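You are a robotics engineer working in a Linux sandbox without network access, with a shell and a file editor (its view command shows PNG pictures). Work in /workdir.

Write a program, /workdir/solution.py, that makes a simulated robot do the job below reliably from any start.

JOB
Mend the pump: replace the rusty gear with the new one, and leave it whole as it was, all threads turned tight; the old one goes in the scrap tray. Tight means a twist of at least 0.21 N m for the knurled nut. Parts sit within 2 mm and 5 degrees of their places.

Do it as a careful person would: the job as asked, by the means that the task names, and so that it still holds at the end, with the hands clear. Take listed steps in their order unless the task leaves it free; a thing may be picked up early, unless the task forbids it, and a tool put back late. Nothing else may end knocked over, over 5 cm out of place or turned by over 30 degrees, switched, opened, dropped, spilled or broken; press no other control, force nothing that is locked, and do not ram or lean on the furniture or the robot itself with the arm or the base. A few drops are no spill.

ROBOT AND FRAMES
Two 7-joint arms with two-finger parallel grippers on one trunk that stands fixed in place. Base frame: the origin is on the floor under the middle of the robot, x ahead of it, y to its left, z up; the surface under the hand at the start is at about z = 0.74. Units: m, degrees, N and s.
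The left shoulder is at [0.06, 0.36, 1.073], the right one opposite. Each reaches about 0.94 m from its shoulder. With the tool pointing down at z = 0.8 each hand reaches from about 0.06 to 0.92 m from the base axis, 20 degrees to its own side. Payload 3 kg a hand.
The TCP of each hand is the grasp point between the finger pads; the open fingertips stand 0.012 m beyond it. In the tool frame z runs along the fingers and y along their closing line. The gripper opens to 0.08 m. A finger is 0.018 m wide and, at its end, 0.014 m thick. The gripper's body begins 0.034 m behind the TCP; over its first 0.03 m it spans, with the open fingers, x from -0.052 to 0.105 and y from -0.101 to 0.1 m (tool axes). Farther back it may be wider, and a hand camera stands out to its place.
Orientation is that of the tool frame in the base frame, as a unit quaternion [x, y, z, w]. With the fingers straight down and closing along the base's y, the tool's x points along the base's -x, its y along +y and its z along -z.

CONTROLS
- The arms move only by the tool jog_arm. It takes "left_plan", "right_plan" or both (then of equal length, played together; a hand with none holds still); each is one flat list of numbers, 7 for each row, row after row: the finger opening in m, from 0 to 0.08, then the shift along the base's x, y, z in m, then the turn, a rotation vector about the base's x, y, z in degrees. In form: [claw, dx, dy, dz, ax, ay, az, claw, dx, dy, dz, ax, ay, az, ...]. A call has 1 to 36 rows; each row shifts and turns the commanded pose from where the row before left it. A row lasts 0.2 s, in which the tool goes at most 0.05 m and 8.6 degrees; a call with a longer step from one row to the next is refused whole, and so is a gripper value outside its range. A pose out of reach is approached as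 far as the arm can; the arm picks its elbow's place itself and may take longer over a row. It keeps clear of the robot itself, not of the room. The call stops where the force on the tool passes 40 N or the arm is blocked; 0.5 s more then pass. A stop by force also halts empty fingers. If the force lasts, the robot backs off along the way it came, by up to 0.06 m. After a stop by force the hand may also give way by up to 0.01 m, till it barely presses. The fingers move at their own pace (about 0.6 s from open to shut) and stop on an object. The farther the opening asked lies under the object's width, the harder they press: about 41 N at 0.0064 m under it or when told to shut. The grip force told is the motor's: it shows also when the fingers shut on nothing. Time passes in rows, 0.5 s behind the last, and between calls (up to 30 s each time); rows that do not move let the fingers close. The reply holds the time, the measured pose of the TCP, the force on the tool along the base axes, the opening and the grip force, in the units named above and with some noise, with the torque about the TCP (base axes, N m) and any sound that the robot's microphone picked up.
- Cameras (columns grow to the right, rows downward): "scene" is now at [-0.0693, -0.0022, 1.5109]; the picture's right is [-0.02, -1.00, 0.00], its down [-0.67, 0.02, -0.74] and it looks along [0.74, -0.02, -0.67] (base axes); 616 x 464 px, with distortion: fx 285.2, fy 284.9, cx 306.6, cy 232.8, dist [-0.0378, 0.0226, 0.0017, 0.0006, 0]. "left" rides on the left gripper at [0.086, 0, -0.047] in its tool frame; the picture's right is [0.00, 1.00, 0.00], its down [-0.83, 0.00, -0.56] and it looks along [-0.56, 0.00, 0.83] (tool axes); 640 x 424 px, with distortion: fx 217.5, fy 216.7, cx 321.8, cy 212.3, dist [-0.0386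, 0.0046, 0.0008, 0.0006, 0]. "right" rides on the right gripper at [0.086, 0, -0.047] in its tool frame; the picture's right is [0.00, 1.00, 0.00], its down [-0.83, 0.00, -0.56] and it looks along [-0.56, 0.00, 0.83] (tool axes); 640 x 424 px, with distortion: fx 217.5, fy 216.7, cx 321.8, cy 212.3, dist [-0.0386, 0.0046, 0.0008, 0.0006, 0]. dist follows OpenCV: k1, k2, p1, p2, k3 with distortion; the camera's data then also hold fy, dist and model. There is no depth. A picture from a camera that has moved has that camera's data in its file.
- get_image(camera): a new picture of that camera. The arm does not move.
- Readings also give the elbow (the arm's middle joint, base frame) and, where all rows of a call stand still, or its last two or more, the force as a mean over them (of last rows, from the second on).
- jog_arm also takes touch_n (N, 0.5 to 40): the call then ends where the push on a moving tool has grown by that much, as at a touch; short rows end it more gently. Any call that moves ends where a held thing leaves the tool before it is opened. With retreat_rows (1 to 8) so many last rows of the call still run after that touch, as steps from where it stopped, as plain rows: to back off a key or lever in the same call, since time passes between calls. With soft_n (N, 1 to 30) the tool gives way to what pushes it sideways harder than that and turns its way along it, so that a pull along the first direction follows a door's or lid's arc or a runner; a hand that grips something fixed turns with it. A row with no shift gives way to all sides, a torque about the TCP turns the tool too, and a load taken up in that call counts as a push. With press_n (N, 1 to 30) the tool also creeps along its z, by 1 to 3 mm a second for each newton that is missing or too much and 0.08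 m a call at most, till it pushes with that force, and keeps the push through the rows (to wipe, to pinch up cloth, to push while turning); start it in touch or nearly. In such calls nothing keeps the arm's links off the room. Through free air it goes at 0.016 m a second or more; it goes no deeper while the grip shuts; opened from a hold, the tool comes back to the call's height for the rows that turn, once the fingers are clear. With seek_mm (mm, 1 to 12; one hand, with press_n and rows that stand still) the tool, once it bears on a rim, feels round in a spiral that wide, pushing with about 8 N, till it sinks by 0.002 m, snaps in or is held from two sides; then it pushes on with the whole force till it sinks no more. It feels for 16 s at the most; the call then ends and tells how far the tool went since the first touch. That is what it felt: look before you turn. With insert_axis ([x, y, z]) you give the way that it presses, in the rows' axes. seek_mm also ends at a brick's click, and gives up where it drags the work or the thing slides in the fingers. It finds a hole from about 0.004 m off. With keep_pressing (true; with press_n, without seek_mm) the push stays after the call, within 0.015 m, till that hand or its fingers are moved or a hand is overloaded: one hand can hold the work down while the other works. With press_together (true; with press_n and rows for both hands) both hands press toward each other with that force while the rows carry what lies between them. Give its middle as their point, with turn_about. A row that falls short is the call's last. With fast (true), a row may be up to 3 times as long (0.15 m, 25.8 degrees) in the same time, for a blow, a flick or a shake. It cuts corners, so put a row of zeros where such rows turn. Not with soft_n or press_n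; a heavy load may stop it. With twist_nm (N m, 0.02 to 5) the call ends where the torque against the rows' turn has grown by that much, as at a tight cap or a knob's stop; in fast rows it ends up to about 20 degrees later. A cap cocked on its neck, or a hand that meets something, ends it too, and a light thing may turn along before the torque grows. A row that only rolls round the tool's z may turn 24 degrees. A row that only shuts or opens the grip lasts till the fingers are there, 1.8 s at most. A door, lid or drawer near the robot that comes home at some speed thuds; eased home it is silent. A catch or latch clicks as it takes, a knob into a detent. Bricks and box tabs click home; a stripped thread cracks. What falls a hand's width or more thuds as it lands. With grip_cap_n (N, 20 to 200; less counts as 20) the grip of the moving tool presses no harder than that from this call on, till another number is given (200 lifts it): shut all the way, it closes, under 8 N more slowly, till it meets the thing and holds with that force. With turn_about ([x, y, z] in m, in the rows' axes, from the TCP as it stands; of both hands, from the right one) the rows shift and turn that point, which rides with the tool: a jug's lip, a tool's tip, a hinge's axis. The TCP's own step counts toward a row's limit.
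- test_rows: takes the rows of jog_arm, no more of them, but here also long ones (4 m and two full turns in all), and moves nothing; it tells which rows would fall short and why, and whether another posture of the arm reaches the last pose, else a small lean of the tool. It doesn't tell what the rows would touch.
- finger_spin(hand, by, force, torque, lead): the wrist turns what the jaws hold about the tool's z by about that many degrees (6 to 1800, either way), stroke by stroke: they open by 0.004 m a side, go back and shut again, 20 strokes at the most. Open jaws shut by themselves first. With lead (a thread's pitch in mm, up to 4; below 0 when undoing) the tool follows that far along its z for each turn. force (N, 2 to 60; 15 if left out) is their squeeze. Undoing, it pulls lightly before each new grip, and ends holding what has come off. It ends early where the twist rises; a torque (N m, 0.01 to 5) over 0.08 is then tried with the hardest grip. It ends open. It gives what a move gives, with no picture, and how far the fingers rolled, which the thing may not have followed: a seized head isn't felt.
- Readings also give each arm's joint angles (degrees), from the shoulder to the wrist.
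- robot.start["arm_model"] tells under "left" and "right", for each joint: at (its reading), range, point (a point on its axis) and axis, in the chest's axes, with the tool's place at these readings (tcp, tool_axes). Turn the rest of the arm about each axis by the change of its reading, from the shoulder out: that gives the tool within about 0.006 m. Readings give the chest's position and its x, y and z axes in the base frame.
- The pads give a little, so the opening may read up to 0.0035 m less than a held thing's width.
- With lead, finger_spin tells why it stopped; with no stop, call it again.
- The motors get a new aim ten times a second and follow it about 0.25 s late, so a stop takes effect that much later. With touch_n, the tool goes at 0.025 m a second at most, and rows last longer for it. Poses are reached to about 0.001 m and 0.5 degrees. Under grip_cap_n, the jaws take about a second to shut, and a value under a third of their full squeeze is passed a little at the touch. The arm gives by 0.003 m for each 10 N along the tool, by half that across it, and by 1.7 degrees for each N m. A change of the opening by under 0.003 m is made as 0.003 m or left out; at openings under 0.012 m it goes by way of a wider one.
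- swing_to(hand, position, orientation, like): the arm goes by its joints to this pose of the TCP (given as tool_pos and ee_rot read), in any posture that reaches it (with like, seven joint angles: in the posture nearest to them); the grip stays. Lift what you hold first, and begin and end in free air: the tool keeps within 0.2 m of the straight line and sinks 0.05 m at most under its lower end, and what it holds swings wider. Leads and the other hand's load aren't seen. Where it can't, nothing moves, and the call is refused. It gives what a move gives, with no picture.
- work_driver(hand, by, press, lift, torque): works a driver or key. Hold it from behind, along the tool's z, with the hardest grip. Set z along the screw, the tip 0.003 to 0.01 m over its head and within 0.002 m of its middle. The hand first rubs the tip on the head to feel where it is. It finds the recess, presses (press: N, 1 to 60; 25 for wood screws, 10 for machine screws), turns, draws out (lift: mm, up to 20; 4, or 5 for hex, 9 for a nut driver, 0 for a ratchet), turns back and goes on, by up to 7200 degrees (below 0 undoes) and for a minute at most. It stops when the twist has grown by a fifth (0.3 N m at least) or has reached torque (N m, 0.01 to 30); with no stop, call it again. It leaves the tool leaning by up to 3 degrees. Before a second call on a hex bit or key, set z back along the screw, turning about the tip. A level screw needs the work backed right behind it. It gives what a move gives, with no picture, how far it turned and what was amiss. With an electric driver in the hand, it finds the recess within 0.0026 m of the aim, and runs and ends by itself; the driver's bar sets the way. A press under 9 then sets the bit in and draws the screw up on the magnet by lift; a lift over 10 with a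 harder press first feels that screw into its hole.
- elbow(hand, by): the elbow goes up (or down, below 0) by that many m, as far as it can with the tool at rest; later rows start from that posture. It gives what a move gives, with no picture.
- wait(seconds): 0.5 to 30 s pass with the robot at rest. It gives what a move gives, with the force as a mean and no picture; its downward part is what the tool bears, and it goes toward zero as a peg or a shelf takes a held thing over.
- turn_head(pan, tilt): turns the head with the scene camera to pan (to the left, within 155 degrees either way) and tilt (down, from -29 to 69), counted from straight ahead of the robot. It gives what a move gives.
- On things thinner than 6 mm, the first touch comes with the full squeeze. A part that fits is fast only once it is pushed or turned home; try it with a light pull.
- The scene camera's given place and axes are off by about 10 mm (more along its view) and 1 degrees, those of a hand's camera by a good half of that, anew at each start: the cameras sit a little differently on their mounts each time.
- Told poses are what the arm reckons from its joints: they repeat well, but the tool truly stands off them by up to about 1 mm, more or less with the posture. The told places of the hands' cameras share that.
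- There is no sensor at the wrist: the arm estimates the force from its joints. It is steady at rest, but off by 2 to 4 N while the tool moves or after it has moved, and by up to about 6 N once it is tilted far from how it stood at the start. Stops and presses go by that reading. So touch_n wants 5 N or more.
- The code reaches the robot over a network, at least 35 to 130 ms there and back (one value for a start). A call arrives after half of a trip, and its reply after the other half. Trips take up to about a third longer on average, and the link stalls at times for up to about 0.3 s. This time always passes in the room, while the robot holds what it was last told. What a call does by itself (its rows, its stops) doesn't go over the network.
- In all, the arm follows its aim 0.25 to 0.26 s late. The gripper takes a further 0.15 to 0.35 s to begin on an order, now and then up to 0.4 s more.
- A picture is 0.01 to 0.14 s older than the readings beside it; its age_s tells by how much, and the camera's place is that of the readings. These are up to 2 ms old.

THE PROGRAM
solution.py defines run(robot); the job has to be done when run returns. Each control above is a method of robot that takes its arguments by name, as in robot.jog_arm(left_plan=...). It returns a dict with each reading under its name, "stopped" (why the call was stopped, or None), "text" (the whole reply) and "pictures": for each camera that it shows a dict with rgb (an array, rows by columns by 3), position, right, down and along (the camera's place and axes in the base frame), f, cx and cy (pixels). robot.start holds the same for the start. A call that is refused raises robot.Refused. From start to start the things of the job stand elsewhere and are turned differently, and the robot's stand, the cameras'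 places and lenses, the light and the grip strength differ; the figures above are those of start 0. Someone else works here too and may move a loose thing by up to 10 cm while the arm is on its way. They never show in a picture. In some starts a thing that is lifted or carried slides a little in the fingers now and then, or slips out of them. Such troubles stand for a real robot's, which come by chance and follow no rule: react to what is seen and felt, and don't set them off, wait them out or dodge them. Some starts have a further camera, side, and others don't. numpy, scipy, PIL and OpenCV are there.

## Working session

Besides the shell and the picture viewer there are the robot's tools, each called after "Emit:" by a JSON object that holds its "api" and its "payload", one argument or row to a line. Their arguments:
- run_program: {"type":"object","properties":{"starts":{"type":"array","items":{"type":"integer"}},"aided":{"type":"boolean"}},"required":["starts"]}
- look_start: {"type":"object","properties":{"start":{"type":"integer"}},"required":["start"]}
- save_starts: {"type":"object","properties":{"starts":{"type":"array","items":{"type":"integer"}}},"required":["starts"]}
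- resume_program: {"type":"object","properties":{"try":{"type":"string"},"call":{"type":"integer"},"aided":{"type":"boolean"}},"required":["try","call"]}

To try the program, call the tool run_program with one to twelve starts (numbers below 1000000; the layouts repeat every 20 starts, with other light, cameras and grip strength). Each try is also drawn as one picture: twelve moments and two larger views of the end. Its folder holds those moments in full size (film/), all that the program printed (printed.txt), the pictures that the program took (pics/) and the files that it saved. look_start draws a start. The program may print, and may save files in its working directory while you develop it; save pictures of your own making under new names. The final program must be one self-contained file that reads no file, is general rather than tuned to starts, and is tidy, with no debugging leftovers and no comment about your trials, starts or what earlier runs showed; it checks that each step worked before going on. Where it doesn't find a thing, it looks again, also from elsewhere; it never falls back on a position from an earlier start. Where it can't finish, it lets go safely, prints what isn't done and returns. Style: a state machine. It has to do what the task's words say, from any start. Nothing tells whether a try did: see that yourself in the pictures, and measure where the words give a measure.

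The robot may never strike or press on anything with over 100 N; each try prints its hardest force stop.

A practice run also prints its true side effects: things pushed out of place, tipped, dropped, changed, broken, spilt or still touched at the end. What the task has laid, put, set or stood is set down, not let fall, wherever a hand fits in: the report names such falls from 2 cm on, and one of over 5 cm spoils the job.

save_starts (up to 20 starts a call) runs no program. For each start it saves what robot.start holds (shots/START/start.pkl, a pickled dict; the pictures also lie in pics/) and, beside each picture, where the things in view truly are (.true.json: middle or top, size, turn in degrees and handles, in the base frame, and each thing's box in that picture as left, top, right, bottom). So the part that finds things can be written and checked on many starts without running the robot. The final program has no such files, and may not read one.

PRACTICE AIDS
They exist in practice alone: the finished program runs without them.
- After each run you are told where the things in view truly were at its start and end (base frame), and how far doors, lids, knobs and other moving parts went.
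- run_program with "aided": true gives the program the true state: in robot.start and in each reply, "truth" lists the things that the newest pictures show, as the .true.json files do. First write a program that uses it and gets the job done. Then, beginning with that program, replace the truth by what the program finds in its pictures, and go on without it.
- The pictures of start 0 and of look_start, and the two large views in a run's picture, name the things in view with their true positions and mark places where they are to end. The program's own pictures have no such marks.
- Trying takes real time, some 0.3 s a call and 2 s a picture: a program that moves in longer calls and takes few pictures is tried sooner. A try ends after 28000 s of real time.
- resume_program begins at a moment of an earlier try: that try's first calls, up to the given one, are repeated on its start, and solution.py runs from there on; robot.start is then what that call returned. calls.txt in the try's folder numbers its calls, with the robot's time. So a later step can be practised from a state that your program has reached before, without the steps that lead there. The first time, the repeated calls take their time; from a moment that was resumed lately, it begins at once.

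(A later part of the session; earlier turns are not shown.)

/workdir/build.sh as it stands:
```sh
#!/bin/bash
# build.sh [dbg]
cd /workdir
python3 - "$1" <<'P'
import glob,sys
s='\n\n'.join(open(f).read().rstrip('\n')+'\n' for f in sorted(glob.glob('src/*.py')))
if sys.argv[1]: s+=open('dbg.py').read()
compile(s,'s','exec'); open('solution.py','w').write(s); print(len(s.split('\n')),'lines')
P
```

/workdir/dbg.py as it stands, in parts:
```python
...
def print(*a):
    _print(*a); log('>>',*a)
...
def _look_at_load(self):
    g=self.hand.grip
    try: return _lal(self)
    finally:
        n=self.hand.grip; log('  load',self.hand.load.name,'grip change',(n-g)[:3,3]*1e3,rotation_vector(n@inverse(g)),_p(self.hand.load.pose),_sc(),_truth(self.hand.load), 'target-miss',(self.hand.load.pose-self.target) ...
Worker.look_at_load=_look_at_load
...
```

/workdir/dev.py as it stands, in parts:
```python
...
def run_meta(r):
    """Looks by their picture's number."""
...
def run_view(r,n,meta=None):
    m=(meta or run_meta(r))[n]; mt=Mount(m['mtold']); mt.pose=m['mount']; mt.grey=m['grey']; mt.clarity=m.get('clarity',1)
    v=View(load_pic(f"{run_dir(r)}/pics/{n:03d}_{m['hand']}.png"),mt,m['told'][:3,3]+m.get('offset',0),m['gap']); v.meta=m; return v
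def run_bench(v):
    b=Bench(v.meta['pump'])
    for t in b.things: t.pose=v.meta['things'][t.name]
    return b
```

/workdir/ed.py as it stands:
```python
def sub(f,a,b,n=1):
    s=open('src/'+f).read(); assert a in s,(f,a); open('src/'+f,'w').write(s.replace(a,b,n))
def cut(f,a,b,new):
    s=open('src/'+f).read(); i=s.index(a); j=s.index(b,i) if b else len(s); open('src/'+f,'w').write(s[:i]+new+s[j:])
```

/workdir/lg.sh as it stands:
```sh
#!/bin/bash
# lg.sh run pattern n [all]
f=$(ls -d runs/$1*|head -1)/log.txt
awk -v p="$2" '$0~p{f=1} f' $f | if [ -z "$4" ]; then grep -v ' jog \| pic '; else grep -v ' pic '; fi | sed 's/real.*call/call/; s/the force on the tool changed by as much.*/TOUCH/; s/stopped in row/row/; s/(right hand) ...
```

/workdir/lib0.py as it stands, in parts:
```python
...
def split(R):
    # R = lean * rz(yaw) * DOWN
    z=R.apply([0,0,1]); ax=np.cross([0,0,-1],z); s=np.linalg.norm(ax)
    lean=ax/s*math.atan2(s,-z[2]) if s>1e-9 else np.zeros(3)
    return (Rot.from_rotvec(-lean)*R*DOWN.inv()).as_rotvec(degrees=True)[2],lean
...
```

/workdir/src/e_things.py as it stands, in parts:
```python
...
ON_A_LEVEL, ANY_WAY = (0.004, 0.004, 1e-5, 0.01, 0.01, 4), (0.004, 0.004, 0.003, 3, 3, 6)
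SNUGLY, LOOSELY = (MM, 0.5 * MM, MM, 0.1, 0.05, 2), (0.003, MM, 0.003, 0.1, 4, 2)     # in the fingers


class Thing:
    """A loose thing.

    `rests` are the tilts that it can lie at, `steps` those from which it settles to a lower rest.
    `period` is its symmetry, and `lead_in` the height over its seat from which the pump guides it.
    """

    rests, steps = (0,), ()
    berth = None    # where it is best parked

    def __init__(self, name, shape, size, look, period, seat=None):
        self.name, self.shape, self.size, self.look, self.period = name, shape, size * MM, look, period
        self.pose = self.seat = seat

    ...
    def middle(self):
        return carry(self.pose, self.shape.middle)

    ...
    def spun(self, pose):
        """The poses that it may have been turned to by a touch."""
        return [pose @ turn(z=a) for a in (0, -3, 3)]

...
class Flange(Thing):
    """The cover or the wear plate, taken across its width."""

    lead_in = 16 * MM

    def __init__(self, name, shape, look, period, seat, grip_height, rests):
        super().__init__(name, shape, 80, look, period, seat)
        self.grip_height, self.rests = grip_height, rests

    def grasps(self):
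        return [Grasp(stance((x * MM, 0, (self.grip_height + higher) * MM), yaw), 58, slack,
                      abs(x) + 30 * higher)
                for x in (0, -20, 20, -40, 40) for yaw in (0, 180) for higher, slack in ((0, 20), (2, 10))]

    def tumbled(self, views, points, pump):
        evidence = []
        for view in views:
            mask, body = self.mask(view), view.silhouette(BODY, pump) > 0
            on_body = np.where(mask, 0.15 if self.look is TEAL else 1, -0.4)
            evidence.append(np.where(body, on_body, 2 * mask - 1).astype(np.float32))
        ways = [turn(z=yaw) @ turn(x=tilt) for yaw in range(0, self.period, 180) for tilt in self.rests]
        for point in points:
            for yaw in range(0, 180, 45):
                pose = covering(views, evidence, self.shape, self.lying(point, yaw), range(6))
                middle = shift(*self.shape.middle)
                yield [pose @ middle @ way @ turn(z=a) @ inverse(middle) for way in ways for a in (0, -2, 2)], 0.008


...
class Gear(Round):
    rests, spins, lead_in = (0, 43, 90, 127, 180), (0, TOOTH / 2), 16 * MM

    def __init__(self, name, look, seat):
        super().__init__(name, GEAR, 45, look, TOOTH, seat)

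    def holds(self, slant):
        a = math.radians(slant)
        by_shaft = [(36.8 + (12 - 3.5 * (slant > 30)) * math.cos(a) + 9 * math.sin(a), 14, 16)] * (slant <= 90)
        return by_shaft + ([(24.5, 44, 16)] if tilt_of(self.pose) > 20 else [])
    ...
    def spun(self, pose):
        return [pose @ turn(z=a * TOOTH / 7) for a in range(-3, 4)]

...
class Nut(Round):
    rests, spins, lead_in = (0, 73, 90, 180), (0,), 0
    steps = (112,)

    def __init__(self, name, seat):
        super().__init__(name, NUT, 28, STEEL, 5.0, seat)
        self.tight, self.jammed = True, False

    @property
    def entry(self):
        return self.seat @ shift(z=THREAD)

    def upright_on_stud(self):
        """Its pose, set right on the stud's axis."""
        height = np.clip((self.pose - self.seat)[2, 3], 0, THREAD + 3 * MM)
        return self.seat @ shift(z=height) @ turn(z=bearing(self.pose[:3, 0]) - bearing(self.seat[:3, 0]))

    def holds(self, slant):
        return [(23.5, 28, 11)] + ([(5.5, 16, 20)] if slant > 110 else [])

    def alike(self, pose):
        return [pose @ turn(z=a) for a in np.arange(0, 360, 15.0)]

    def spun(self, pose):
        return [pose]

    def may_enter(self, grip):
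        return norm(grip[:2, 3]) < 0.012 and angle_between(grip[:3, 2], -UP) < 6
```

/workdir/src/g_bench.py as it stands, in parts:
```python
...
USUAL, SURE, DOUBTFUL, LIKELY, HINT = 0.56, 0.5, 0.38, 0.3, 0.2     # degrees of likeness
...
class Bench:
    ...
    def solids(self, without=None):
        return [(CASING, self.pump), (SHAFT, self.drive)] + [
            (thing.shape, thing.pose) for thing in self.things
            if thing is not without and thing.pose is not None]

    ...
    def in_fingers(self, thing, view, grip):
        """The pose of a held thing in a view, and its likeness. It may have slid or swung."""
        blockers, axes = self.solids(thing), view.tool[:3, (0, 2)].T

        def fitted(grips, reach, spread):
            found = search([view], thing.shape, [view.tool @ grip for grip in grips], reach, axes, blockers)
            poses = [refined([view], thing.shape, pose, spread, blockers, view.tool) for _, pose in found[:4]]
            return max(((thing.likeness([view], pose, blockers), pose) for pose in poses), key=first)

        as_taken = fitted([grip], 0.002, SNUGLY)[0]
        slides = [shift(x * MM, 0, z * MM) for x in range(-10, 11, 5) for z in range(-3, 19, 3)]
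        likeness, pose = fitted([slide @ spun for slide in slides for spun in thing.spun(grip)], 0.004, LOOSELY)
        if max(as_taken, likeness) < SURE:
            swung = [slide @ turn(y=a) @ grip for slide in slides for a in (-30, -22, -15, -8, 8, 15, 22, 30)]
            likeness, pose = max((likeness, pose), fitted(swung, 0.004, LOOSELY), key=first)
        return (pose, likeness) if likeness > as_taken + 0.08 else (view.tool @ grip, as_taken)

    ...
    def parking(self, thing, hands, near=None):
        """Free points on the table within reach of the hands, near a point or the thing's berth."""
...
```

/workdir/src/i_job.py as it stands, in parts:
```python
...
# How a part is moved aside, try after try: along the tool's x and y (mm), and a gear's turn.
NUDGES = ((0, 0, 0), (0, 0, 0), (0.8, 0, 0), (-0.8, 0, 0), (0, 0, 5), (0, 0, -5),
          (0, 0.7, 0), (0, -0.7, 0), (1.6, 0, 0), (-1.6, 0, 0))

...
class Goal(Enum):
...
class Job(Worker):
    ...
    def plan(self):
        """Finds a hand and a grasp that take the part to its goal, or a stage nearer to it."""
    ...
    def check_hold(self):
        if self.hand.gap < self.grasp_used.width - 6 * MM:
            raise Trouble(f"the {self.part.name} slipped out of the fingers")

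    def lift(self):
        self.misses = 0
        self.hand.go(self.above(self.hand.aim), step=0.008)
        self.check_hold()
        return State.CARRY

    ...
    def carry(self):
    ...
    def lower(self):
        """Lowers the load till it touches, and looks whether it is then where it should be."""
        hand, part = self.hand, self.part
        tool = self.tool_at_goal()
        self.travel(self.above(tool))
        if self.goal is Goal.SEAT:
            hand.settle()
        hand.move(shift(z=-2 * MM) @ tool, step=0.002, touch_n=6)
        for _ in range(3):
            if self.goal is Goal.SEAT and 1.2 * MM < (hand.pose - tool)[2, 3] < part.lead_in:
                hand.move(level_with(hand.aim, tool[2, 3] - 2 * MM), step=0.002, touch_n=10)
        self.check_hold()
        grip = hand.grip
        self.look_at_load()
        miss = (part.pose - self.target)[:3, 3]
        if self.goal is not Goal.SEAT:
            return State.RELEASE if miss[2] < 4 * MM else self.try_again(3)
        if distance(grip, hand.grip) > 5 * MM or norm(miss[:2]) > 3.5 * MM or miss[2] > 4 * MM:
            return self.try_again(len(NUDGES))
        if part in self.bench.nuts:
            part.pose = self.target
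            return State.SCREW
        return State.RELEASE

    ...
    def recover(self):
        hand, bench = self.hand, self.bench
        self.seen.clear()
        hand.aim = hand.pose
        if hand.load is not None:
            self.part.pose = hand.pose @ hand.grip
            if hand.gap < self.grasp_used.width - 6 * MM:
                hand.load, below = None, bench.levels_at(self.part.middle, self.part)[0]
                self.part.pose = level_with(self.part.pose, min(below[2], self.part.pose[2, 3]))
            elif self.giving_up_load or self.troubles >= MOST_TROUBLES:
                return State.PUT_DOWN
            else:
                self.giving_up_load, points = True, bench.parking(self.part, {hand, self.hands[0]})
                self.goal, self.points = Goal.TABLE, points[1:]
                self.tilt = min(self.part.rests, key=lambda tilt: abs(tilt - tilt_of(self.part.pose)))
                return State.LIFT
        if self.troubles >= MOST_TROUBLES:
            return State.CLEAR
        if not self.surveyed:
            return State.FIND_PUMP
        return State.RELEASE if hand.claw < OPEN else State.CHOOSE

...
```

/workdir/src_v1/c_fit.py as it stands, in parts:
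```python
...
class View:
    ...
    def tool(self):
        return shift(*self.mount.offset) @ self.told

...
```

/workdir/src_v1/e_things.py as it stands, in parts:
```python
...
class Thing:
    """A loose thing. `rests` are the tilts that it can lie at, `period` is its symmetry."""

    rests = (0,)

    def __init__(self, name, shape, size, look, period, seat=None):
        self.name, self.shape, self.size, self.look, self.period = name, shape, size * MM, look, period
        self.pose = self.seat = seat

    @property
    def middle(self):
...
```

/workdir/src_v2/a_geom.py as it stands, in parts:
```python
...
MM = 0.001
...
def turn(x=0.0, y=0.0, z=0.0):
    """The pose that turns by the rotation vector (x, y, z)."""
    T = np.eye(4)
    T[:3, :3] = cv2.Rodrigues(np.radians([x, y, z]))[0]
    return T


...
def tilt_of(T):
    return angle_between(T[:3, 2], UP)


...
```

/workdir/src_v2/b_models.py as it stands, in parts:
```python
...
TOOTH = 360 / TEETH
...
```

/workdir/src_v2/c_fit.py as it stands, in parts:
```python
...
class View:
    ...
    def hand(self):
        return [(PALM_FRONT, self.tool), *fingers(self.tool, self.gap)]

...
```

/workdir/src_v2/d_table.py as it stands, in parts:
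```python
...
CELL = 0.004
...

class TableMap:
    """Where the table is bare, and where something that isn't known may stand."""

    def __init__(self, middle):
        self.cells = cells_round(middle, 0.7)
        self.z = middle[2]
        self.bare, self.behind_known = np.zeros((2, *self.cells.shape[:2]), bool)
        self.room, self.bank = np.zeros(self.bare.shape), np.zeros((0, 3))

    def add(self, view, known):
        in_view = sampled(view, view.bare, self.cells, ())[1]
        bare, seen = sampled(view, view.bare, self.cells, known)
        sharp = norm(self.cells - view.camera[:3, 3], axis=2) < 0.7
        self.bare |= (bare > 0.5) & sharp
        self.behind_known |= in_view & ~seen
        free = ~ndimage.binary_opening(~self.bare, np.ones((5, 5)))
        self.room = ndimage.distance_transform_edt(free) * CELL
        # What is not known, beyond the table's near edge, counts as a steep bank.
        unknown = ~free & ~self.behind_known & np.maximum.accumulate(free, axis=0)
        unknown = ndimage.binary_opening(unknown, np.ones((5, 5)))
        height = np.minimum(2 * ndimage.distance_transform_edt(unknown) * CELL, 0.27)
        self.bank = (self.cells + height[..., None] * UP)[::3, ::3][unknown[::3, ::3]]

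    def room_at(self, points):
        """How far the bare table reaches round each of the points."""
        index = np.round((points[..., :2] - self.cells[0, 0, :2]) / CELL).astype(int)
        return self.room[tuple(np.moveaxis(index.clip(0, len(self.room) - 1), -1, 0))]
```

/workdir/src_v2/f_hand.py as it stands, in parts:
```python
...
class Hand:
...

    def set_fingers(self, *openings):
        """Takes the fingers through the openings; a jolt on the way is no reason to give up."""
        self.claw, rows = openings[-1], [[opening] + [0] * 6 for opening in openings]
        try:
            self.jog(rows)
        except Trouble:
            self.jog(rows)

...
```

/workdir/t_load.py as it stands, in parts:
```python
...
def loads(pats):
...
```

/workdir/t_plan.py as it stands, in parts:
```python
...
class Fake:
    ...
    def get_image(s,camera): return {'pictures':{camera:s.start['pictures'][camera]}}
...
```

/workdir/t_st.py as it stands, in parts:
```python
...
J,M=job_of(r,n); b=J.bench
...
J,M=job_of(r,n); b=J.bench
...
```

View /workdir/v/map.png

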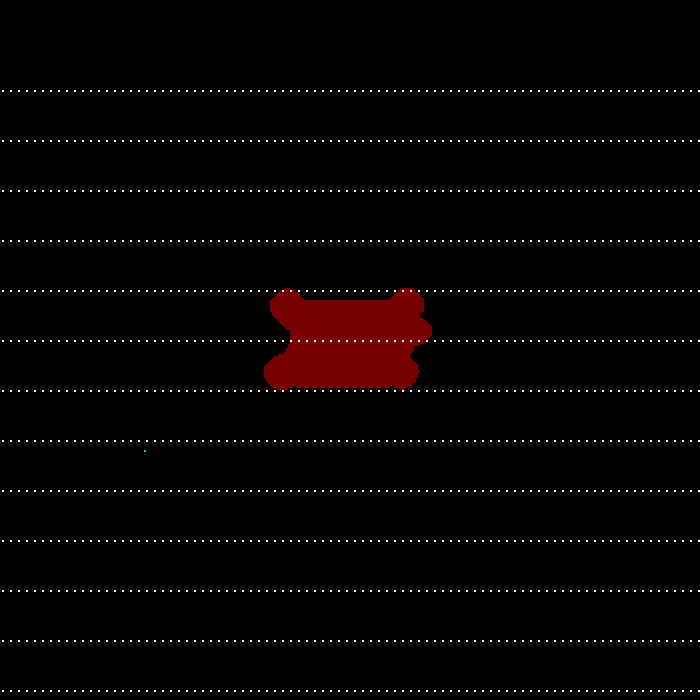

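```bash
cd /workdir && cat > t_map2.py <<'EOF'
from t_plan import *
r=sys.argv[1]; M=run_meta(r); n=max(M); b=run_bench(run_view(r,n,M))
last={M[k]['hand']:M[k] for k in sorted(M)}
for k in sorted(M):
    for key in ('grey','mount'): M[k][key]=last[M[k]['hand']][key]
for k in sorted(M):
    if M[k]['pump'] is not None and (k<int(sys.argv[2])): b.table.add(run_view(r,k,M),run_bench(run_view(r,k,M)).solids())
t=b.table; im=np.dstack([t.bare*200,(t.room>0)*200,t.behind_known*120]).astype(np.uint8)
for x in np.arange(0,1.3,.1):
    i=int((x-t.cells[0,0,0])/CELL)
    if 0<=i<len(im): im[i,::4]=255
im=im[::-1,::-1]; cv2.imwrite('v/map.png',cv2.resize(im,None,fx=2,fy=2,interpolation=cv2.INTER_NEAREST)); print(t.cells[0,0],sorted(M)[:16])
EOF
python3 t_map2.py 028_start13 50
cat > solution.py <<'EOF'
import numpy as np
def run(robot):
    h='left'
    def gear(r):
        n=[t for t in r.get('truth',[]) if t['name']=='new gear' and 'centre' in t]
        return (n[0]['centre'],n[0]['tilt'],n[0]['yaw']) if n else None
    def show(tag,r): print(tag,r['time'],np.round(np.array(r[h+'_tool_pos'])*1e3,1),r[h+'_contact_force'],gear(robot.get_image(camera=h)),r['stopped'],'|',[l for l in r['text'].split('\n') if 'seek' in l.lower() or 'sank' in l.lower() or 'felt' in l.lower() or 'touch' in l.lower()])
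    show('start',robot.start)
    for k in range(3):
        r=robot.jog_arm(left_plan=[0.0]*14,press_n=12,seek_mm=3); show('seek',r)
        if k==0: print(r['text'])
        if r[h+'_tool_pos'][2]<0.81: break
EOF
```

```text
[-0.  -0.7  0.7] [3, 4, 8, 11, 14, 16, 22, 24, 27, 29, 35, 38, 46, 48, 54, 118]
```

View /workdir/v/map.png

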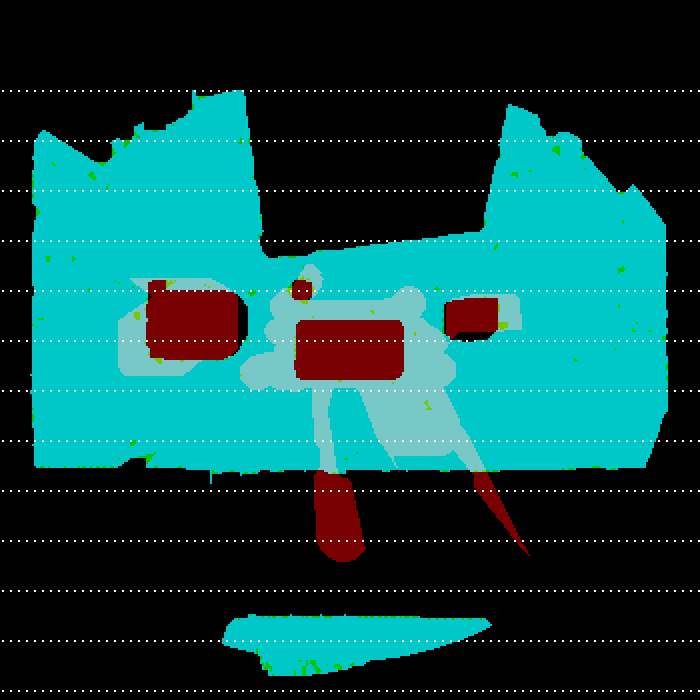

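Emit:
{"api": "resume_program", "payload": {
  "try": "028_start13",
  "call": 285,
  "aided": true
}}

```text
start 13: the program ran to its end; ended at 689 s after 5 calls; force stops 0; side effects: gp idler is still touched; picture: runs/029_start13/film.png
truly, at the start (base frame, m): drive gear middle [0.68, 0.019, 0.798], turned -90.0 degrees; new gear middle [0.798, 0.093, 0.767], turned -139.0 degrees; wear plate middle [0.68, 0.0, 0.798], turned -90.0 degrees; pump cover middle [0.68, 0.0, 0.813], turned -90.0 degrees; knurled nut middle [0.68, 0.058, 0.832], turned -90.0 degrees; knurled nut middle [0.68, -0.058, 0.832], turned -90.0 degrees; scrap top [0.73, 0.3, 0.744], turned -90.0 degrees; gear block middle [0.74, -0.24, 0.752], turned -90.0 degrees; scrap tray middle [0.73, 0.3, 0.755], turned -90.0 degrees
truly, at the end (base frame, m): drive gear middle [0.68, 0.019, 0.799], turned -91.0 degrees; new gear middle [0.68, -0.019, 0.787], turned -172.0 degrees; wear plate middle [0.533, 0.092, 0.744], turned -90.0 degrees; pump cover middle [0.533, -0.088, 0.751], turned -90.0 degrees; knurled nut middle [0.533, -0.304, 0.756], turned 58.0 degrees; knurled nut middle [0.531, -0.232, 0.756], turned -5.0 degrees; rusty gear middle [0.731, 0.302, 0.771], turned -104.0 degrees; scrap top [0.73, 0.3, 0.744], turned -90.0 degrees; gear block middle [0.74, -0.24, 0.752], turned -90.0 degrees; gear pump leaflet middle [0.988, -0.035, 0.873], turned -82.0 degrees; scrap tray middle [0.73, 0.3, 0.755], turned -90.0 degrees
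start 682.2 [681.9 -20.4 827.9] [-0.5, -0.2, -0.9] ([0.681, -0.019, 0.807], 3, -173.0) stopped in row 35 (left hand): the force on the tool changed by as much as was asked; the commanded pose now lies on the row's line, as far along as the tool got | []
seek 685.0 [681.  -20.9 820.4] [-0.4, -1.2, 0.0] ([0.68, -0.02, 0.799], 2, -172.0) stopped in row 2 (left hand): it sank and bears again, or is held from two sides; the commanded pose is now the measured one | ['the left tool went since the first touch: [-0.001, 0.0, -0.0073]', 'stopped in row 2 (left hand): it sank and bears again, or is held from two sides; the commanded pose is now the measured one']
time: 685.0
left_tool_pos: [0.681, -0.0209, 0.8204]
left_ee_rot: [0.406, 0.914, 0.009, -0.017]
left_contact_force: [-0.4, -1.2, 0.0]
left_mean force: [-2.34, 0.08, 5.5]
left_wrist_torque: [0.09, -0.08, 0.05]
left_finger_gap: 0.0136
left_gripper_force: 39.8
left_joint angles: [32.6, 51.0, -1.2, 77.9, 0.2, 53.2, -16.2]
left_elbow: [0.3118, 0.201, 1.2078]
right_tool_pos: [0.3903, -0.559, 1.0598]
right_ee_rot: [0.0, 1.0, 0.001, 0.0]
right_contact_force: [0.5, -0.5, 1.4]
right_mean force: [0.38, -0.48, 1.11]
right_wrist_torque: [-0.04, -0.13, 0.0]
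right_finger_gap: 0.0783
right_gripper_force: 0.0
right_joint angles: [-12.7, -29.2, -17.4, 148.3, -9.6, 60.2, -23.1]
right_elbow: [-0.029, -0.365, 1.3871]
left joints allow a turn about the tool's z of: [210.0, -150.0]
the left tool went since the first touch: [-0.001, 0.0, -0.0073]
chest position: [-0.0001, 0.0002, 1.0729]
chest axes: [[1.0, 0.0, 0.0], [0.0, 1.0, 0.0], [0.0, 0.0, 1.0]]
head pan, tilt: [9.5, 42.6]
stopped in row 2 (left hand): it sank and bears again, or is held from two sides; the commanded pose is now the measured one
seek 688.4 [680.6 -20.1 807.7] [-0.8, -0.4, 0.9] ([0.68, -0.019, 0.787], 0, -172.0) stopped in row 2 (left hand): it sank and bears again, or is held from two sides; the commanded pose is now the measured one | ['the left tool went since the first touch: [-0.0005, 0.0008, -0.0126]', 'stopped in row 2 (left hand): it sank and bears again, or is held from two sides; the commanded pose is now the measured one']
```

```bash
cd /workdir && ./lg.sh 028_start25 'PLAN new gear' 60 | grep -v '== \|>> The new\|anchor' | cut -c1-190 | sed 's/grip change//; s/new gear//' | head -12;  ./lg.sh 028_start30 'PLAN far nut SEAT' 60 a | grep -A22 '== LOWER' | cut -c1-215 | head -40
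```

```text
 648.4 can_pass right True (608.0,-309.9,788.7) yaw 180.0 lean [ 0. -0.] (630.3,-119.6,807.7) yaw 216.3 lean [-0. 0.]
 648.4 >> The right hand takes the  to its seat.
 652.6 confirm  True (607.8,-309.9,739.9) tilt 0.0 yaw 40.1 0.77@0 | truth-est [ 0.1 -0.3 -0.3] tilt 0 yaw -154.0
 673.3 load   [ 0. -0. 0.] [-0. -0. 0.] (629.1,-119.4,844.1) tilt 0.1 yaw 76.4 0.52@1 0.48@2 0.47@0 | truth-est [-0.1 0.1 -0.5] tilt 0 yaw -118.0 target-miss [-1.2 0.2 85.
 673.3 teeth -89.59027784737643
 685.9 load   [-0.8 0.1 -1.5] [ 0. -3.2 0.2] (630.0,-120.3,779.7) tilt 3.2 yaw 76.2 0.48@3 0.43@2 0.43@0 | truth-est [-1.2 -0.9 -1. ] tilt 0 yaw -118.0 target-miss [-0.4 -
 694.5 load   [ 0. 0. -0.] [ 0. -0. -0.] (630.8,-120.1,842.4) tilt 0.1 yaw 75.6 0.51@2 0.50@1 0.48@1 | truth-est [-0.7 -0.1 -1.8] tilt 3 yaw -118.0 target-miss [ 0.4 -0.5 
 694.5 teeth -89.46503207618719
 715.1 load   [0. 0. 0.] [-0. -0. 0.] (630.3,-119.4,773.2) tilt 0.1 yaw 75.6 0.54@2 0.53@3 0.51@0 | truth-est [-1.2 -0.8 -1.6] tilt 3 yaw -118.0 target-miss [-0. 0.2 14.3]
 721.7 load   [0. 0. 0.] [-0. 0. -0.] (631.5,-119.0,842.3) tilt 0.1 yaw 75.6 0.56@1 0.55@1 0.54@0 | truth-est [-0.4 -0.2 -1.7] tilt 3 yaw -118.0 target-miss [ 1.2 0.6 83.3
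 721.7 teeth -89.30685891198758
 735.8 load   [0. 0. 0.] [ 0. -0. 0.] (630.9,-119.2,779.2) tilt 0.1 yaw 75.6 0.52@2 0.51@2 0.48@2 | truth-est [-0.9 -1.1 -1.6] tilt 3 yaw -118.0 target-miss [ 0.6 0.4 20.3
 818.9 == LOWER far nut SEAT call 405
 822.5 jog r 11 (681.0,-257.7,887.6) yaw 194.3 lean [ 0.1 -0.5] gap 26.5 F [1.1 0.8 0. ] err [-0.1 -0.1 -0.1] q -15 30 26 110 -18 44 -173 
 825.8 jog r 15 {'touch_n': 6} (680.9,-257.7,866.4) yaw 194.3 lean [ 0.1 -0.5] gap 26.5 F [ 0.8 1.5 -0.4] err [0. 0. 0.] q -14 32 25 110 -20 42 -172 STOP row 14 TOUCH
 825.8 anchor [-0.2 -0.2 0.1]
 825.8 load far nut grip change [-0. 0. 0.] [-0. -0. 0.] (680.2,-257.9,824.0) tilt 0.1 yaw -89.8 0.71@0 0.71@0 0.71@0 | truth-est [-0.2 -0.1 0.3] tilt 0 yaw 86.0 target-miss [-0.3 -0.3 -0.1]
 825.8 == SCREW far nut SEAT call 408
 836.9 jog r 45 {'twist_nm': 0.25} (680.8,-257.7,865.7) yaw -99.5 lean [0.6 0. ] gap 26.0 F [ 2. 1.1 -1.3] err [-0.2 -0.2 0.2] q 34 32 -26 109 21 43 95 
 836.9 wound True est z 839.0 grip 40.1 | truth-est [-0.5 -0.4 0.3] tilt 0 yaw 155.0
 838.3 jog r 8 {'touch_n': 8} (680.6,-256.9,872.3) yaw -99.4 lean [0.6 0. ] gap 0.0 F [-2.1 -0.9 0.6] err [0. 0. 0.] q 34 32 -27 109 21 44 95 STOP row 6 the held thing left the tool; the commanded pose is now the me
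 838.3 >> Trouble in SCREW: the right hand row 6 the held thing left the tool; the commanded pose is now the measured one
 838.3 == RECOVER far nut SEAT call 411
 838.3 == RELEASE far nut SEAT call 411
 839.6 jog r 1 (680.9,-256.9,872.0) yaw -99.4 lean [0.6 0. ] gap 38.9 F [-1.9 -0.5 0. ] err [ 0.3 0. -0.3] q 34 32 -27 109 21 44 95 
 840.6 jog r 2 (680.9,-256.9,872.1) yaw -99.4 lean [0.6 0. ] gap 38.9 F [-1.9 -0.5 0. ] err [ 0.3 0. -0.2] q 34 32 -27 109 21 44 95 
 840.6 == LOCATE far nut SEAT call 413
 848.4 jog r 31 (680.7,-257.1,843.3) yaw 79.9 lean [-0. -0.2] gap 79.7 F [1.7 1.3 1.1] err [ 0.4 0.2 -0.9] q 3 32 7 110 -6 39 -67 
 848.4 anchor [-0.2 -0.1 0.1]
 852.8 jog r 17 (641.1,-264.2,843.9) yaw 3.2 lean [-0.1 -0.1] gap 79.7 F [-0.1 0.3 0.5] err [ 0.4 -0.4 -0.4] q 18 27 -8 119 6 35 2 
 852.8 anchor [-0.1 0.4 -0.8]
 852.8 identify far nut 0.73 near [ 680.2 -257.3 764.3] (680.5,-257.9,822.4) tilt 0.7 yaw 89.8 0.00@0 0.73@1 0.2s | truth-est [-0.6 -0.3 0.9] tilt 0 yaw 174.0 seat-miss [-0. -0.3 6.4]
 852.8 == CHOOSE far nut SEAT call 417
 852.8 == PLAN far nut SEAT call 417
 852.8 can_pass right True (680.6,-257.6,845.9) yaw 0.0 lean [-0. 0.] (680.5,-257.6,847.5) yaw 195.4 lean [-0.7 -0. ]
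```

```bash
cd /workdir && cat runs/02[0178]_*/log.txt | grep ' load ' | grep -v 'change \[[-0. ]*\] \[[-0. ]*\]' | sed 's/  */ /g; s/grip change//; s/target-miss.*//; s/([0-9.,-]*)//' | cut -c8-170 | awk '{print}' | grep truth | sort | awk 'NR%2==0' | head -50
```

```text
load cover  [ 0. 0.2 -0.1] [-0. 0. -0.]  tilt 0.5 yaw 90.0 0.57@0 0.45@1 0.44@0 | truth-est [-0.5 0.4 1.8] tilt 0 yaw -90.0 
load cover  [ 0.1 -0. -0.6] [-0. -0. 0.2]  tilt 0.3 yaw 89.7 0.65@0 0.64@0 0.64@0 | truth-est [0.3 0. 1.2] tilt 0 yaw -90.0 
load cover  [ 0.1 -0.1 -0.2] [ 0. -0. 0.1]  tilt 0.2 yaw 89.7 0.54@0 0.52@0 0.37@1 | truth-est [-0.4 0.2 0.8] tilt 0 yaw -90.0 
load cover  [ 0.1 -0.1 0.2] [ 0. -0. 0.1]  tilt 0.2 yaw 89.8 0.64@1 0.63@1 0.58@0 | truth-est [0.1 0.5 0.6] tilt 0 yaw -90.0 
load cover  [ 0.1 -0.2 0.7] [ 0. -0. 0.5]  tilt 0.2 yaw 89.5 0.60@0 0.60@0 0.56@0 | truth-est [-0.5 -0.2 1. ] tilt 0 yaw -90.0 
load cover  [ 0.1 0.1 -0. ] [-0. -0. 0.1]  tilt 0.1 yaw 89.9 0.61@0 0.61@0 0.61@0 | truth-est [ 0.5 -0.1 0.5] tilt 0 yaw -90.0 
load cover  [ 0.1 0.1 -0.2] [-0. -0. -0.1]  tilt 0.3 yaw 89.8 0.62@0 0.62@0 0.62@0 | truth-est [-0. -0.5 1.5] tilt 0 yaw -90.0 
load cover  [ 0.3 -0.1 -0.2] [-0. -0. 0.]  tilt 0.1 yaw 89.8 0.56@0 0.52@0 0.37@0 | truth-est [-0.7 0. 0.7] tilt 0 yaw -90.0 
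load cover  [-0. -0.1 -0.1] [ 0. -0. 0.1]  tilt 0.1 yaw 89.9 0.65@0 0.65@0 0.65@0 | truth-est [ 0. -0. 1.2] tilt 0 yaw -90.0 
load cover  [-0.1 -0. 0.5] [0. 0. 0.]  tilt 0.3 yaw 89.9 0.62@0 0.61@0 0.54@0 | truth-est [-0.7 0.7 1. ] tilt 0 yaw -90.0 
load cover  [-0.1 -0.1 0. ] [-0. -0. 0.]  tilt 0.1 yaw 89.7 0.61@0 0.54@0 0.37@0 | truth-est [0.3 0.4 1.7] tilt 0 yaw -90.0 
load cover  [-0.1 0. 0. ] [-0. -0. -0.1]  tilt 0.3 yaw 90.6 0.62@0 0.61@0 0.52@0 | truth-est [ 0.2 -0. 0.6] tilt 0 yaw -90.0 
load cover  [-0.1 0.1 -0.2] [ 0. 0. -0.]  tilt 0.1 yaw 90.3 0.64@0 0.42@1 0.42@0 | truth-est [0. 0. 1.] tilt 0 yaw -90.0 
load cover  [-0.1 0.1 5. ] [-0. -0.7 0.2]  tilt 0.7 yaw 89.9 0.66@1 0.66@1 0.40@0 | truth-est [-0. -1.2 1.1] tilt 0 yaw -90.0 
load cover  [-0.2 0.1 -0.3] [ 0. -0.7 -0.2]  tilt 0.9 yaw 89.5 0.64@1 0.63@1 0.62@1 | truth-est [0.2 0.9 1. ] tilt 1 yaw -90.0 
load cover  [-0.3 0. 0.4] [ 0. -0.6 -0. ]  tilt 0.4 yaw 90.3 0.57@0 0.57@0 0.47@0 | truth-est [-0.2 -0.3 0.1] tilt 0 yaw -90.0 
load cover  [-0.4 -0.1 -0.2] [-0. -0.6 -0.2]  tilt 0.6 yaw 90.3 0.67@1 0.67@1 0.55@0 | truth-est [-0.1 0.2 0.3] tilt 0 yaw -90.0 
load cover  [-0.4 0.2 -0.2] [-0. -0.7 0.2]  tilt 0.5 yaw 89.8 0.67@0 0.67@0 0.57@0 | truth-est [-0.4 0.5 0.7] tilt 0 yaw -90.0 
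load cover  [-0.5 -0.1 0.4] [ 0. -0. 0.2]  tilt 0.1 yaw 89.8 0.57@0 0.56@0 0.29@1 | truth-est [0.2 0.5 1.5] tilt 0 yaw -90.0 
load cover  [-1. 0.2 -0. ] [-0. -0. 0.3]  tilt 0.3 yaw 90.0 0.64@0 0.64@0 0.64@0 | truth-est [0.4 0. 0.6] tilt 0 yaw -90.0 
load cover  [0. 0.1 0. ] [ 0. -0. -0.1]  tilt 0.2 yaw 89.9 0.60@0 0.60@0 0.59@0 | truth-est [-0.4 0.2 0.5] tilt 0 yaw -90.0 
load far nut  [ 0. -0. -0.] [ 0. -0. 0.1]  tilt 0.5 yaw 164.8 0.74@1 0.73@1 0.73@1 | truth-est [-0.3 1.2 -0.2] tilt 0 yaw -18.0 
load far nut  [ 0.1 -0. -0.6] [-0. -0. 0.]  tilt 0.2 yaw -105.1 0.81@0 0.81@0 0.80@0 | truth-est [-0.1 -0. -0.2] tilt 0 yaw 72.0 
load far nut  [ 0.1 0. -0. ] [ 0. -0. 0.1]  tilt 0.4 yaw 164.7 0.59@1 0.59@1 0.57@1 | truth-est [-0.3 0.3 -0. ] tilt 0 yaw -18.0 
load far nut  [ 0.2 -0.1 0.3] [-0. -0. 0.1]  tilt 0.3 yaw 148.9 0.82@1 0.82@1 0.82@1 | truth-est [ 0.7 -0.1 0.5] tilt 0 yaw -34.0 
load far nut  [ 0.4 -0. 0. ] [-0. -0. 0.1]  tilt 0.2 yaw -119.3 0.76@1 0.76@1 0.76@1 | truth-est [-0.5 0.3 0.4] tilt 0 yaw 55.0 
load far nut  [ 0.5 0.1 -0.2] [ 0. -0. -0.1]  tilt 0.2 yaw -179.5 0.69@1 0.68@1 0.68@1 | truth-est [ 0.4 -0.3 0.2] tilt 0 yaw -5.0 
load far nut  [ 0.6 -0.1 -0.2] [-0. -0. 0.1]  tilt 0.2 yaw -105.2 0.80@0 0.79@0 0.78@0 | truth-est [-0.7 -0.4 -0.3] tilt 0 yaw 71.0 
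load far nut  [ 0.7 -0. -0.1] [-0. 0. -0.1]  tilt 0.4 yaw -90.3 0.73@1 0.72@1 0.72@1 | truth-est [-0.9 0.5 0.2] tilt 0 yaw 86.0 
load far nut  [ 1.9 0. -1.3] [ 0. 2. -0.8]  tilt 1.9 yaw 152.6 0.68@2 0.62@2 0.58@0 | truth-est [-0.9 -0.3 2.2] tilt 2 yaw 158.0 
load far nut  [-0.1 0.2 0.5] [-0. -0. 0.1]  tilt 0.5 yaw -178.1 0.78@4 0.76@4 0.76@4 | truth-est [-0.2 -0.5 0.4] tilt 1 yaw -141.0 
load far nut  [-0.2 0.1 0.3] [-0. -0. -0.]  tilt 0.5 yaw 179.3 0.82@1 0.82@1 0.81@1 | truth-est [-0.2 0.7 0.4] tilt 0 yaw -6.0 
load far nut  [-0.3 0. 0. ] [-0. -0. 0.1]  tilt 0.2 yaw -75.3 0.77@0 0.77@0 0.76@0 | truth-est [0.3 0.1 1.1] tilt 0 yaw 98.0 
load far nut  [-0.4 -0.1 -0.5] [ 0. -0. 0.2]  tilt 0.5 yaw 165.0 0.76@1 0.76@1 0.76@1 | truth-est [0.7 0.2 0.8] tilt 0 yaw -20.0 
load far nut  [-0.5 -0. 0.4] [-0. -0. -0.]  tilt 0.2 yaw -119.3 0.58@1 0.58@0 0.57@1 | truth-est [-0.6 0.2 1. ] tilt 0 yaw 55.0 
load far nut  [-0.6 0.1 0.2] [0. 0. 0.1]  tilt 0.4 yaw -60.6 0.66@0 0.66@0 0.66@0 | truth-est [-0.6 1.5 1.1] tilt 1 yaw 113.0 
load far nut  [-0.6 0.1 0.7] [-0. -0. 0.1]  tilt 0.2 yaw -135.1 0.68@1 0.66@0 0.66@0 | truth-est [0. 0. 0.6] tilt 0 yaw -98.0 
load far nut  [-0.7 -0.2 19.5] [ 0. -0.4 -0.1]  tilt 0.3 yaw -74.5 0.78@0 0.78@0 0.78@0 | truth-est [-0.7 -0. 0.1] tilt 0 yaw 101.0 
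load far nut  [-0.7 0.2 0.3] [-0. -0. -0.1]  tilt 0.1 yaw 89.7 0.72@1 0.71@1 0.70@1 | truth-est [ 0.4 -0.2 0.5] tilt 0 yaw -94.0 
load far nut  [-1.6 -0.1 1. ] [ 0. -0.2 0.1]  tilt 0.3 yaw -105.0 0.80@0 0.80@0 0.80@0 | truth-est [ 0.3 -1. -0.2] tilt 0 yaw -100.0 
load far nut  [-19.7 0. 0.7] [ -0.1 -31. -0.5]  tilt 31.1 yaw 79.4 0.36@31 0.36@31 0.35@31 | truth-est [ 18.6 8.2 -11.8] tilt 5 yaw -122.0 
load far nut  [0.4 0. 0.1] [-0. -0. -0.]  tilt 0.1 yaw 89.7 0.71@1 0.70@1 0.68@0 | truth-est [0.7 0.7 0.2] tilt 0 yaw -94.0 
load far nut  [0.8 0.2 0.1] [-0. -0. -0.]  tilt 0.2 yaw -105.1 0.78@0 0.78@0 0.78@0 | truth-est [-0. 0. 0.3] tilt 0 yaw 71.0 
load new gear  [ 0.2 -0.1 -0.2] [-0. -0. 0.2]  tilt 0.4 yaw 20.9 0.76@0 0.75@0 0.75@0 | truth-est [-0.4 -0.1 0.2] tilt 0 yaw -90.0 
load new gear  [ 0.2 0. -0.2] [-0. 0. 0.3]  tilt 0.6 yaw 47.6 0.70@1 0.70@0 0.70@0 | truth-est [-1. -0.2 0.6] tilt 0 yaw -91.0 
load new gear  [ 0.3 0.1 -0.1] [-0. -0. 0.7]  tilt 0.6 yaw 47.4 0.64@2 0.62@2 0.62@1 | truth-est [-0.9 0.2 -0.3] tilt 0 yaw -91.0 
load new gear  [ 0.4 0.1 -0.3] [ 0. -0. -0.1]  tilt 0.2 yaw 72.5 0.46@4 0.42@1 0.40@3 | truth-est [ 1.3 1.4 -0.1] tilt 0 yaw 72.0 
load new gear  [ 0.6 0. -0.3] [ 0. -0. 0.3]  tilt 0.2 yaw 48.1 0.51@1 0.50@1 0.49@0 | truth-est [ 0.4 0.8 -0.1] tilt 0 yaw 48.0 
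load new gear  [ 0.6 0.1 -0.1] [-0. -0. -0.1]  tilt 0.1 yaw 20.4 0.50@1 0.48@1 0.48@1 | truth-est [ 0.1 1.7 -0.2] tilt 0 yaw 21.0 
load new gear  [ 0.6 0.3 -0.4] [-0. 0. -0.1]  tilt 0.4 yaw 21.1 0.64@1 0.57@1 0.56@1 | truth-est [-0.1 -0.7 -0.5] tilt 1 yaw -90.0 
```

```bash
cd /workdir && cat t_load.py && cat > /tmp/e3.py <<'EOF'
from ed import *
cut('g_bench.py','''        likeness, pose = fitted([slide @ spun''','''        return (pose, likeness) if''','''        likeness, pose = fitted([slide @ spun for slide in slides for spun in thing.spun(grip)], 0.004, SLID)
        if max(as_taken, likeness) < SURE:
            swings = [turn(y=way * angle) @ grip for angle in (3, 8, 15, 22, 30) for way in (1, -1)]
            rival, swung = fitted([slide @ swing for slide in slides for swing in swings], 0.004, SWUNG)
            # One view cannot tell a slight swing from a slight slide.
            if rival > likeness + 0.05 and norm((swung - pose)[:3, 2]) * thing.shape.radius > 4 * MM:
                likeness, pose = rival, swung
''')
sub('e_things.py','''SNUGLY, LOOSELY = (MM, 0.5 * MM, MM, 0.1, 0.05, 2), (0.003, MM, 0.003, 0.1, 4, 2)     # in the fingers
''','''# The same for a thing in the fingers, in the tool's axes.
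SNUGLY = (MM, 0.5 * MM, MM, 0.1, 0.05, 2)
SLID, SWUNG = (0.003, MM, 0.003, 0.1, 0.05, 2), (0.003, MM, 0.003, 0.1, 4, 2)
''')
# table: one piece
sub('d_table.py','''        free = ~ndimage.binary_opening(~self.bare, np.ones((5, 5)))
''','''        free = largest_piece(~ndimage.binary_opening(~self.bare, np.ones((5, 5))))
''')
sub('d_table.py','''class TableMap:''','''def largest_piece(mask):
    labels = ndimage.label(mask)[0]
    return mask & (labels == np.bincount(labels[mask], minlength=1).argmax())


class TableMap:''')
# seek
sub('f_hand.py','''    def set_fingers(self''','''    def seek(self):
        """Presses the load down and feels round for its hole. Returns whether it sank."""
        height = self.pose[2, 3]
        still = [[self.claw] + [0] * 6] * 2
        self.readings = self.robot.jog_arm(**self.plan(still), press_n=12, seek_mm=3, insert_axis=[0, 0, -1])
        self.aim = self.pose
        return self.pose[2, 3] < height - 1.5 * MM

    def set_fingers(self''')
cut('i_job.py','''        for _ in range(3):
            if self.goal is Goal.SEAT and 1.2''','''        self.check_hold()
        grip = hand.grip''','''        if self.goal is Goal.SEAT and part not in self.bench.nuts:
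            while (hand.pose - tool)[2, 3] > 1.5 * MM and hand.seek():
                self.check_hold()
''')
sub('i_job.py','''NUDGES = ((0, 0, 0), (0, 0, 0), (0.8, 0, 0), (-0.8, 0, 0), (0, 0, 5), (0, 0, -5),
          (0, 0.7, 0), (0, -0.7, 0), (1.6, 0, 0), (-1.6, 0, 0))''','''NUDGES = ((0, 0, 0), (0, 0, 0), (0.8, 0, 5), (-0.8, 0, -5), (0, 0.7, 10), (0, -0.7, -10),
          (1.6, 0, 0), (-1.6, 0, 0))''')
sub('i_job.py','''                self.giving_up_load, points = True, bench.parking(self.part, {hand, self.hands[0]})
                self.goal, self.points = Goal.TABLE, points[1:]
''','''                self.giving_up_load, self.goal = True, Goal.TABLE
                self.points = bench.parking(self.part, [hand, self.hands[0]]) + bench.parking(self.part, [hand])
''')
sub('e_things.py','''    `period` is its symmetry, and `lead_in` the height over its seat from which the pump guides it.
''','''    `period` is its symmetry.
''')
sub('e_things.py','''    lead_in = 16 * MM

''','')
sub('e_things.py','rests, spins, lead_in = (0, 43, 90, 127, 180), (0, TOOTH / 2), 16 * MM','rests, spins = (0, 43, 90, 127, 180), (0, TOOTH / 2)')
sub('e_things.py','''    rests, spins, lead_in = (0, 73, 90, 180), (0,), 0
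    steps = (112,)
''','''    rests, steps, spins = (0, 73, 90, 180), (112,), (0,)
''')
EOF
python3 /tmp/e3.py; grep -n lead_in src/*; sed -n '/def lower/,/def release/p' src/i_job.py
```

```text
from dev import *
np.set_printoptions(precision=1,suppress=True,linewidth=190)
KEY={'cover':'pump cover'}
def loads(pats):
  for pat in pats:
    for d in sorted(glob.glob(f'runs/{pat}*')):
        r=os.path.basename(d); M=run_meta(r); prev=None
        for n,m in M.items():
            first=not prev; prev=m['load']
            if not m['load'] or not m['truth']: continue
            v=run_view(r,n,M); b=run_bench(v); th=[t for t in b.things if t.name==m['load']][0]; th.pose=v.tool@m['grip']
            e=b.error_in(v); v.tool=shift(*e)@v.tool
            c=[t for t in m['truth'] if t['name']==KEY.get(th.name,'knurled nut' if 'nut' in th.name else th.name) and 'centre' in t]
            if not c: continue
            t=min(c,key=lambda t:norm(np.array(t['centre'])-th.middle))
            true_pump=np.round(b.pump[:3,3],2)
            yield r,n,first,e.any(),v,b,th,m['grip'],np.array(t['centre'])+b.pump[:3,3]-true_pump,t
if __name__=='__main__':
  rows={}
  for r,n,first,anch,v,b,th,grip,c,t in loads(sys.argv[1:]):
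    if not(first and anch): continue
    def err(p): return v.tool[:3,:3].T@(c-carry(p,th.shape.middle))*1e3
    bl=b.solids(th); p0=v.tool@grip; p1,l=b.in_fingers(th,v,grip)
    mid=carry(p0,th.shape.middle); ray=mid-v.camera[:3,3]; ray/=norm(ray); y=v.tool[:3,1]-ray*(ray@v.tool[:3,1]); y/=norm(y)
    P=shift(*v.tool[:3,3]); P[:3,:3]=np.c_[np.cross(y,ray),y,ray]
    ps=search([v],th.shape,[p0],0.002,P[:3,:2].T,bl)[0][1]
    p2=refined([v],th.shape,ps,(MM,0.5*MM,1e-5,0.05,0.05,0.05),bl,P)
    if norm(err(p0))>3.5: print('slid',r,n,th.name,err(p0),err(p1),round(l,2),t['tilt']); continue
    rows.setdefault(th.name.split()[-1],[]).append(np.r_[err(p0),err(p1),err(p2)])
  np.set_printoptions(precision=2)
  for k,x in rows.items(): x=np.array(x); print(k,len(x),'mean',x.mean(0),'\n     sd',x.std(0))
  print(np.round(np.array(rows['gear']),1))
    def lower(self):
        """Lowers the load till it touches, and looks whether it is then where it should be."""
        hand, part = self.hand, self.part
        tool = self.tool_at_goal()
        self.travel(self.above(tool))
        if self.goal is Goal.SEAT:
            hand.settle()
        hand.move(shift(z=-2 * MM) @ tool, step=0.002, touch_n=6)
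        if self.goal is Goal.SEAT and part not in self.bench.nuts:
            while (hand.pose - tool)[2, 3] > 1.5 * MM and hand.seek():
                self.check_hold()
        self.check_hold()
        grip = hand.grip
        self.look_at_load()
        miss = (part.pose - self.target)[:3, 3]
        if self.goal is not Goal.SEAT:
            return State.RELEASE if miss[2] < 4 * MM else self.try_again(3)
        if distance(grip, hand.grip) > 5 * MM or norm(miss[:2]) > 3.5 * MM or miss[2] > 4 * MM:
            return self.try_again(len(NUDGES))
        if part in self.bench.nuts:
            part.pose = self.target
            return State.SCREW
        return State.RELEASE

    def try_again(self, tries):
        """Lifts a load that has not got to its place, for another try."""
        self.misses += 1
        if self.misses == tries:
            raise Trouble(f"the {self.part.name} does not get to {self.goal.value}")
        print(f"The {self.part.name} has not got to {self.goal.value}; trying again.")
        self.hand.go(self.above(self.hand.aim), step=0.008)
        return State.CARRY

    def release(self):
```

```bash
cd /workdir && cat > /tmp/e4.py <<'EOF'
from ed import *
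cut('d_table.py','def largest_piece','class TableMap:','')
sub('d_table.py','''        free = largest_piece(~ndimage.binary_opening(~self.bare, np.ones((5, 5))))
''','''        # A stretch of the table's hue that is cut off far from the middle is something else.
        pieces = ndimage.label(~ndimage.binary_opening(~self.bare, np.ones((5, 5))))[0]
        free = (pieces > 0) & np.isin(pieces, pieces[self.central])
''')
sub('d_table.py','''        self.z = middle[2]
''','''        self.z, self.central = middle[2], norm(self.cells - middle, axis=2) < 0.3
''')
sub('i_job.py','''                self.giving_up_load, self.goal = True, Goal.TABLE
                self.points = bench.parking(self.part, [hand, self.hands[0]]) + bench.parking(self.part, [hand])
''','''                points = bench.parking(self.part, [hand, self.hands[0]]) + bench.parking(self.part, [hand])
                self.points = [point for point in points if norm((point - self.part.middle)[:2]) > 0.04]
                self.giving_up_load, self.goal = True, Goal.TABLE
''')
EOF
python3 /tmp/e4.py; cat > t_l3.py <<'EOF'
from t_load import *
bad=0;N=0;E=[]
for r,n,first,anch,v,b,th,grip,c,t in loads(sys.argv[1:]):
    if 'gear' not in th.name and abs(t['tilt']-tilt_of(v.tool@grip))<2 and norm(c-carry(v.tool@grip,th.shape.middle))<3e-3: continue
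    p0=v.tool@grip; p1,l=b.in_fingers(th,v,grip); N+=1
    e0,e1=[norm(c-carry(p,th.shape.middle))*1e3 for p in (p0,p1)]; E.append((e0,e1))
    if e1>2.6 or abs(t['tilt']-tilt_of(p1))>3.5 or l<0.33 or (e0<2 and e1>e0+0.7): print(r,n,th.name,f'{e0:.1f}->{e1:.1f} tilt {tilt_of(p0):.0f}->{tilt_of(p1):.0f} true {t["tilt"]} l {l:.2f}')
print(N,np.median(E,0))
EOF
(timeout 570 python3 t_l3.py 028_start2 028_start3 > /tmp/a.txt 2>&1 &  timeout 570 python3 t_l3.py 027 021_start1 > /tmp/b.txt 2>&1; wait); cat /tmp/a.txt /tmp/b.txt
```

```text
028_start21 520 far nut 3.0->3.0 tilt 73->73 true 68 l 0.43
028_start25 372 new gear 1.3->1.3 tilt 0->0 true 5 l 0.47
028_start28 262 wear plate 3.5->3.5 tilt 0->0 true 0 l 0.73
028_start28 265 wear plate 4.1->4.1 tilt 0->0 true 0 l 0.71
60 [1. 1.]
027_start19 358 new gear 2.8->2.8 tilt 0->0 true 4 l 0.30
027_start19 366 new gear 3.0->1.6 tilt 0->0 true 4 l 0.32
027_start19 387 new gear 1.2->2.4 tilt 0->1 true 2 l 0.32
027_start19 391 new gear 4.8->4.8 tilt 0->0 true 15 l 0.45
027_start19 400 new gear 4.7->20.9 tilt 0->7 true 15 l 0.66
021_start16 388 wear plate 4.1->4.1 tilt 0->0 true 0 l 0.83
64 [0.9 0.8]
```

```bash
cd /workdir && ./build.sh dbg
```

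```text
2268 lines
```

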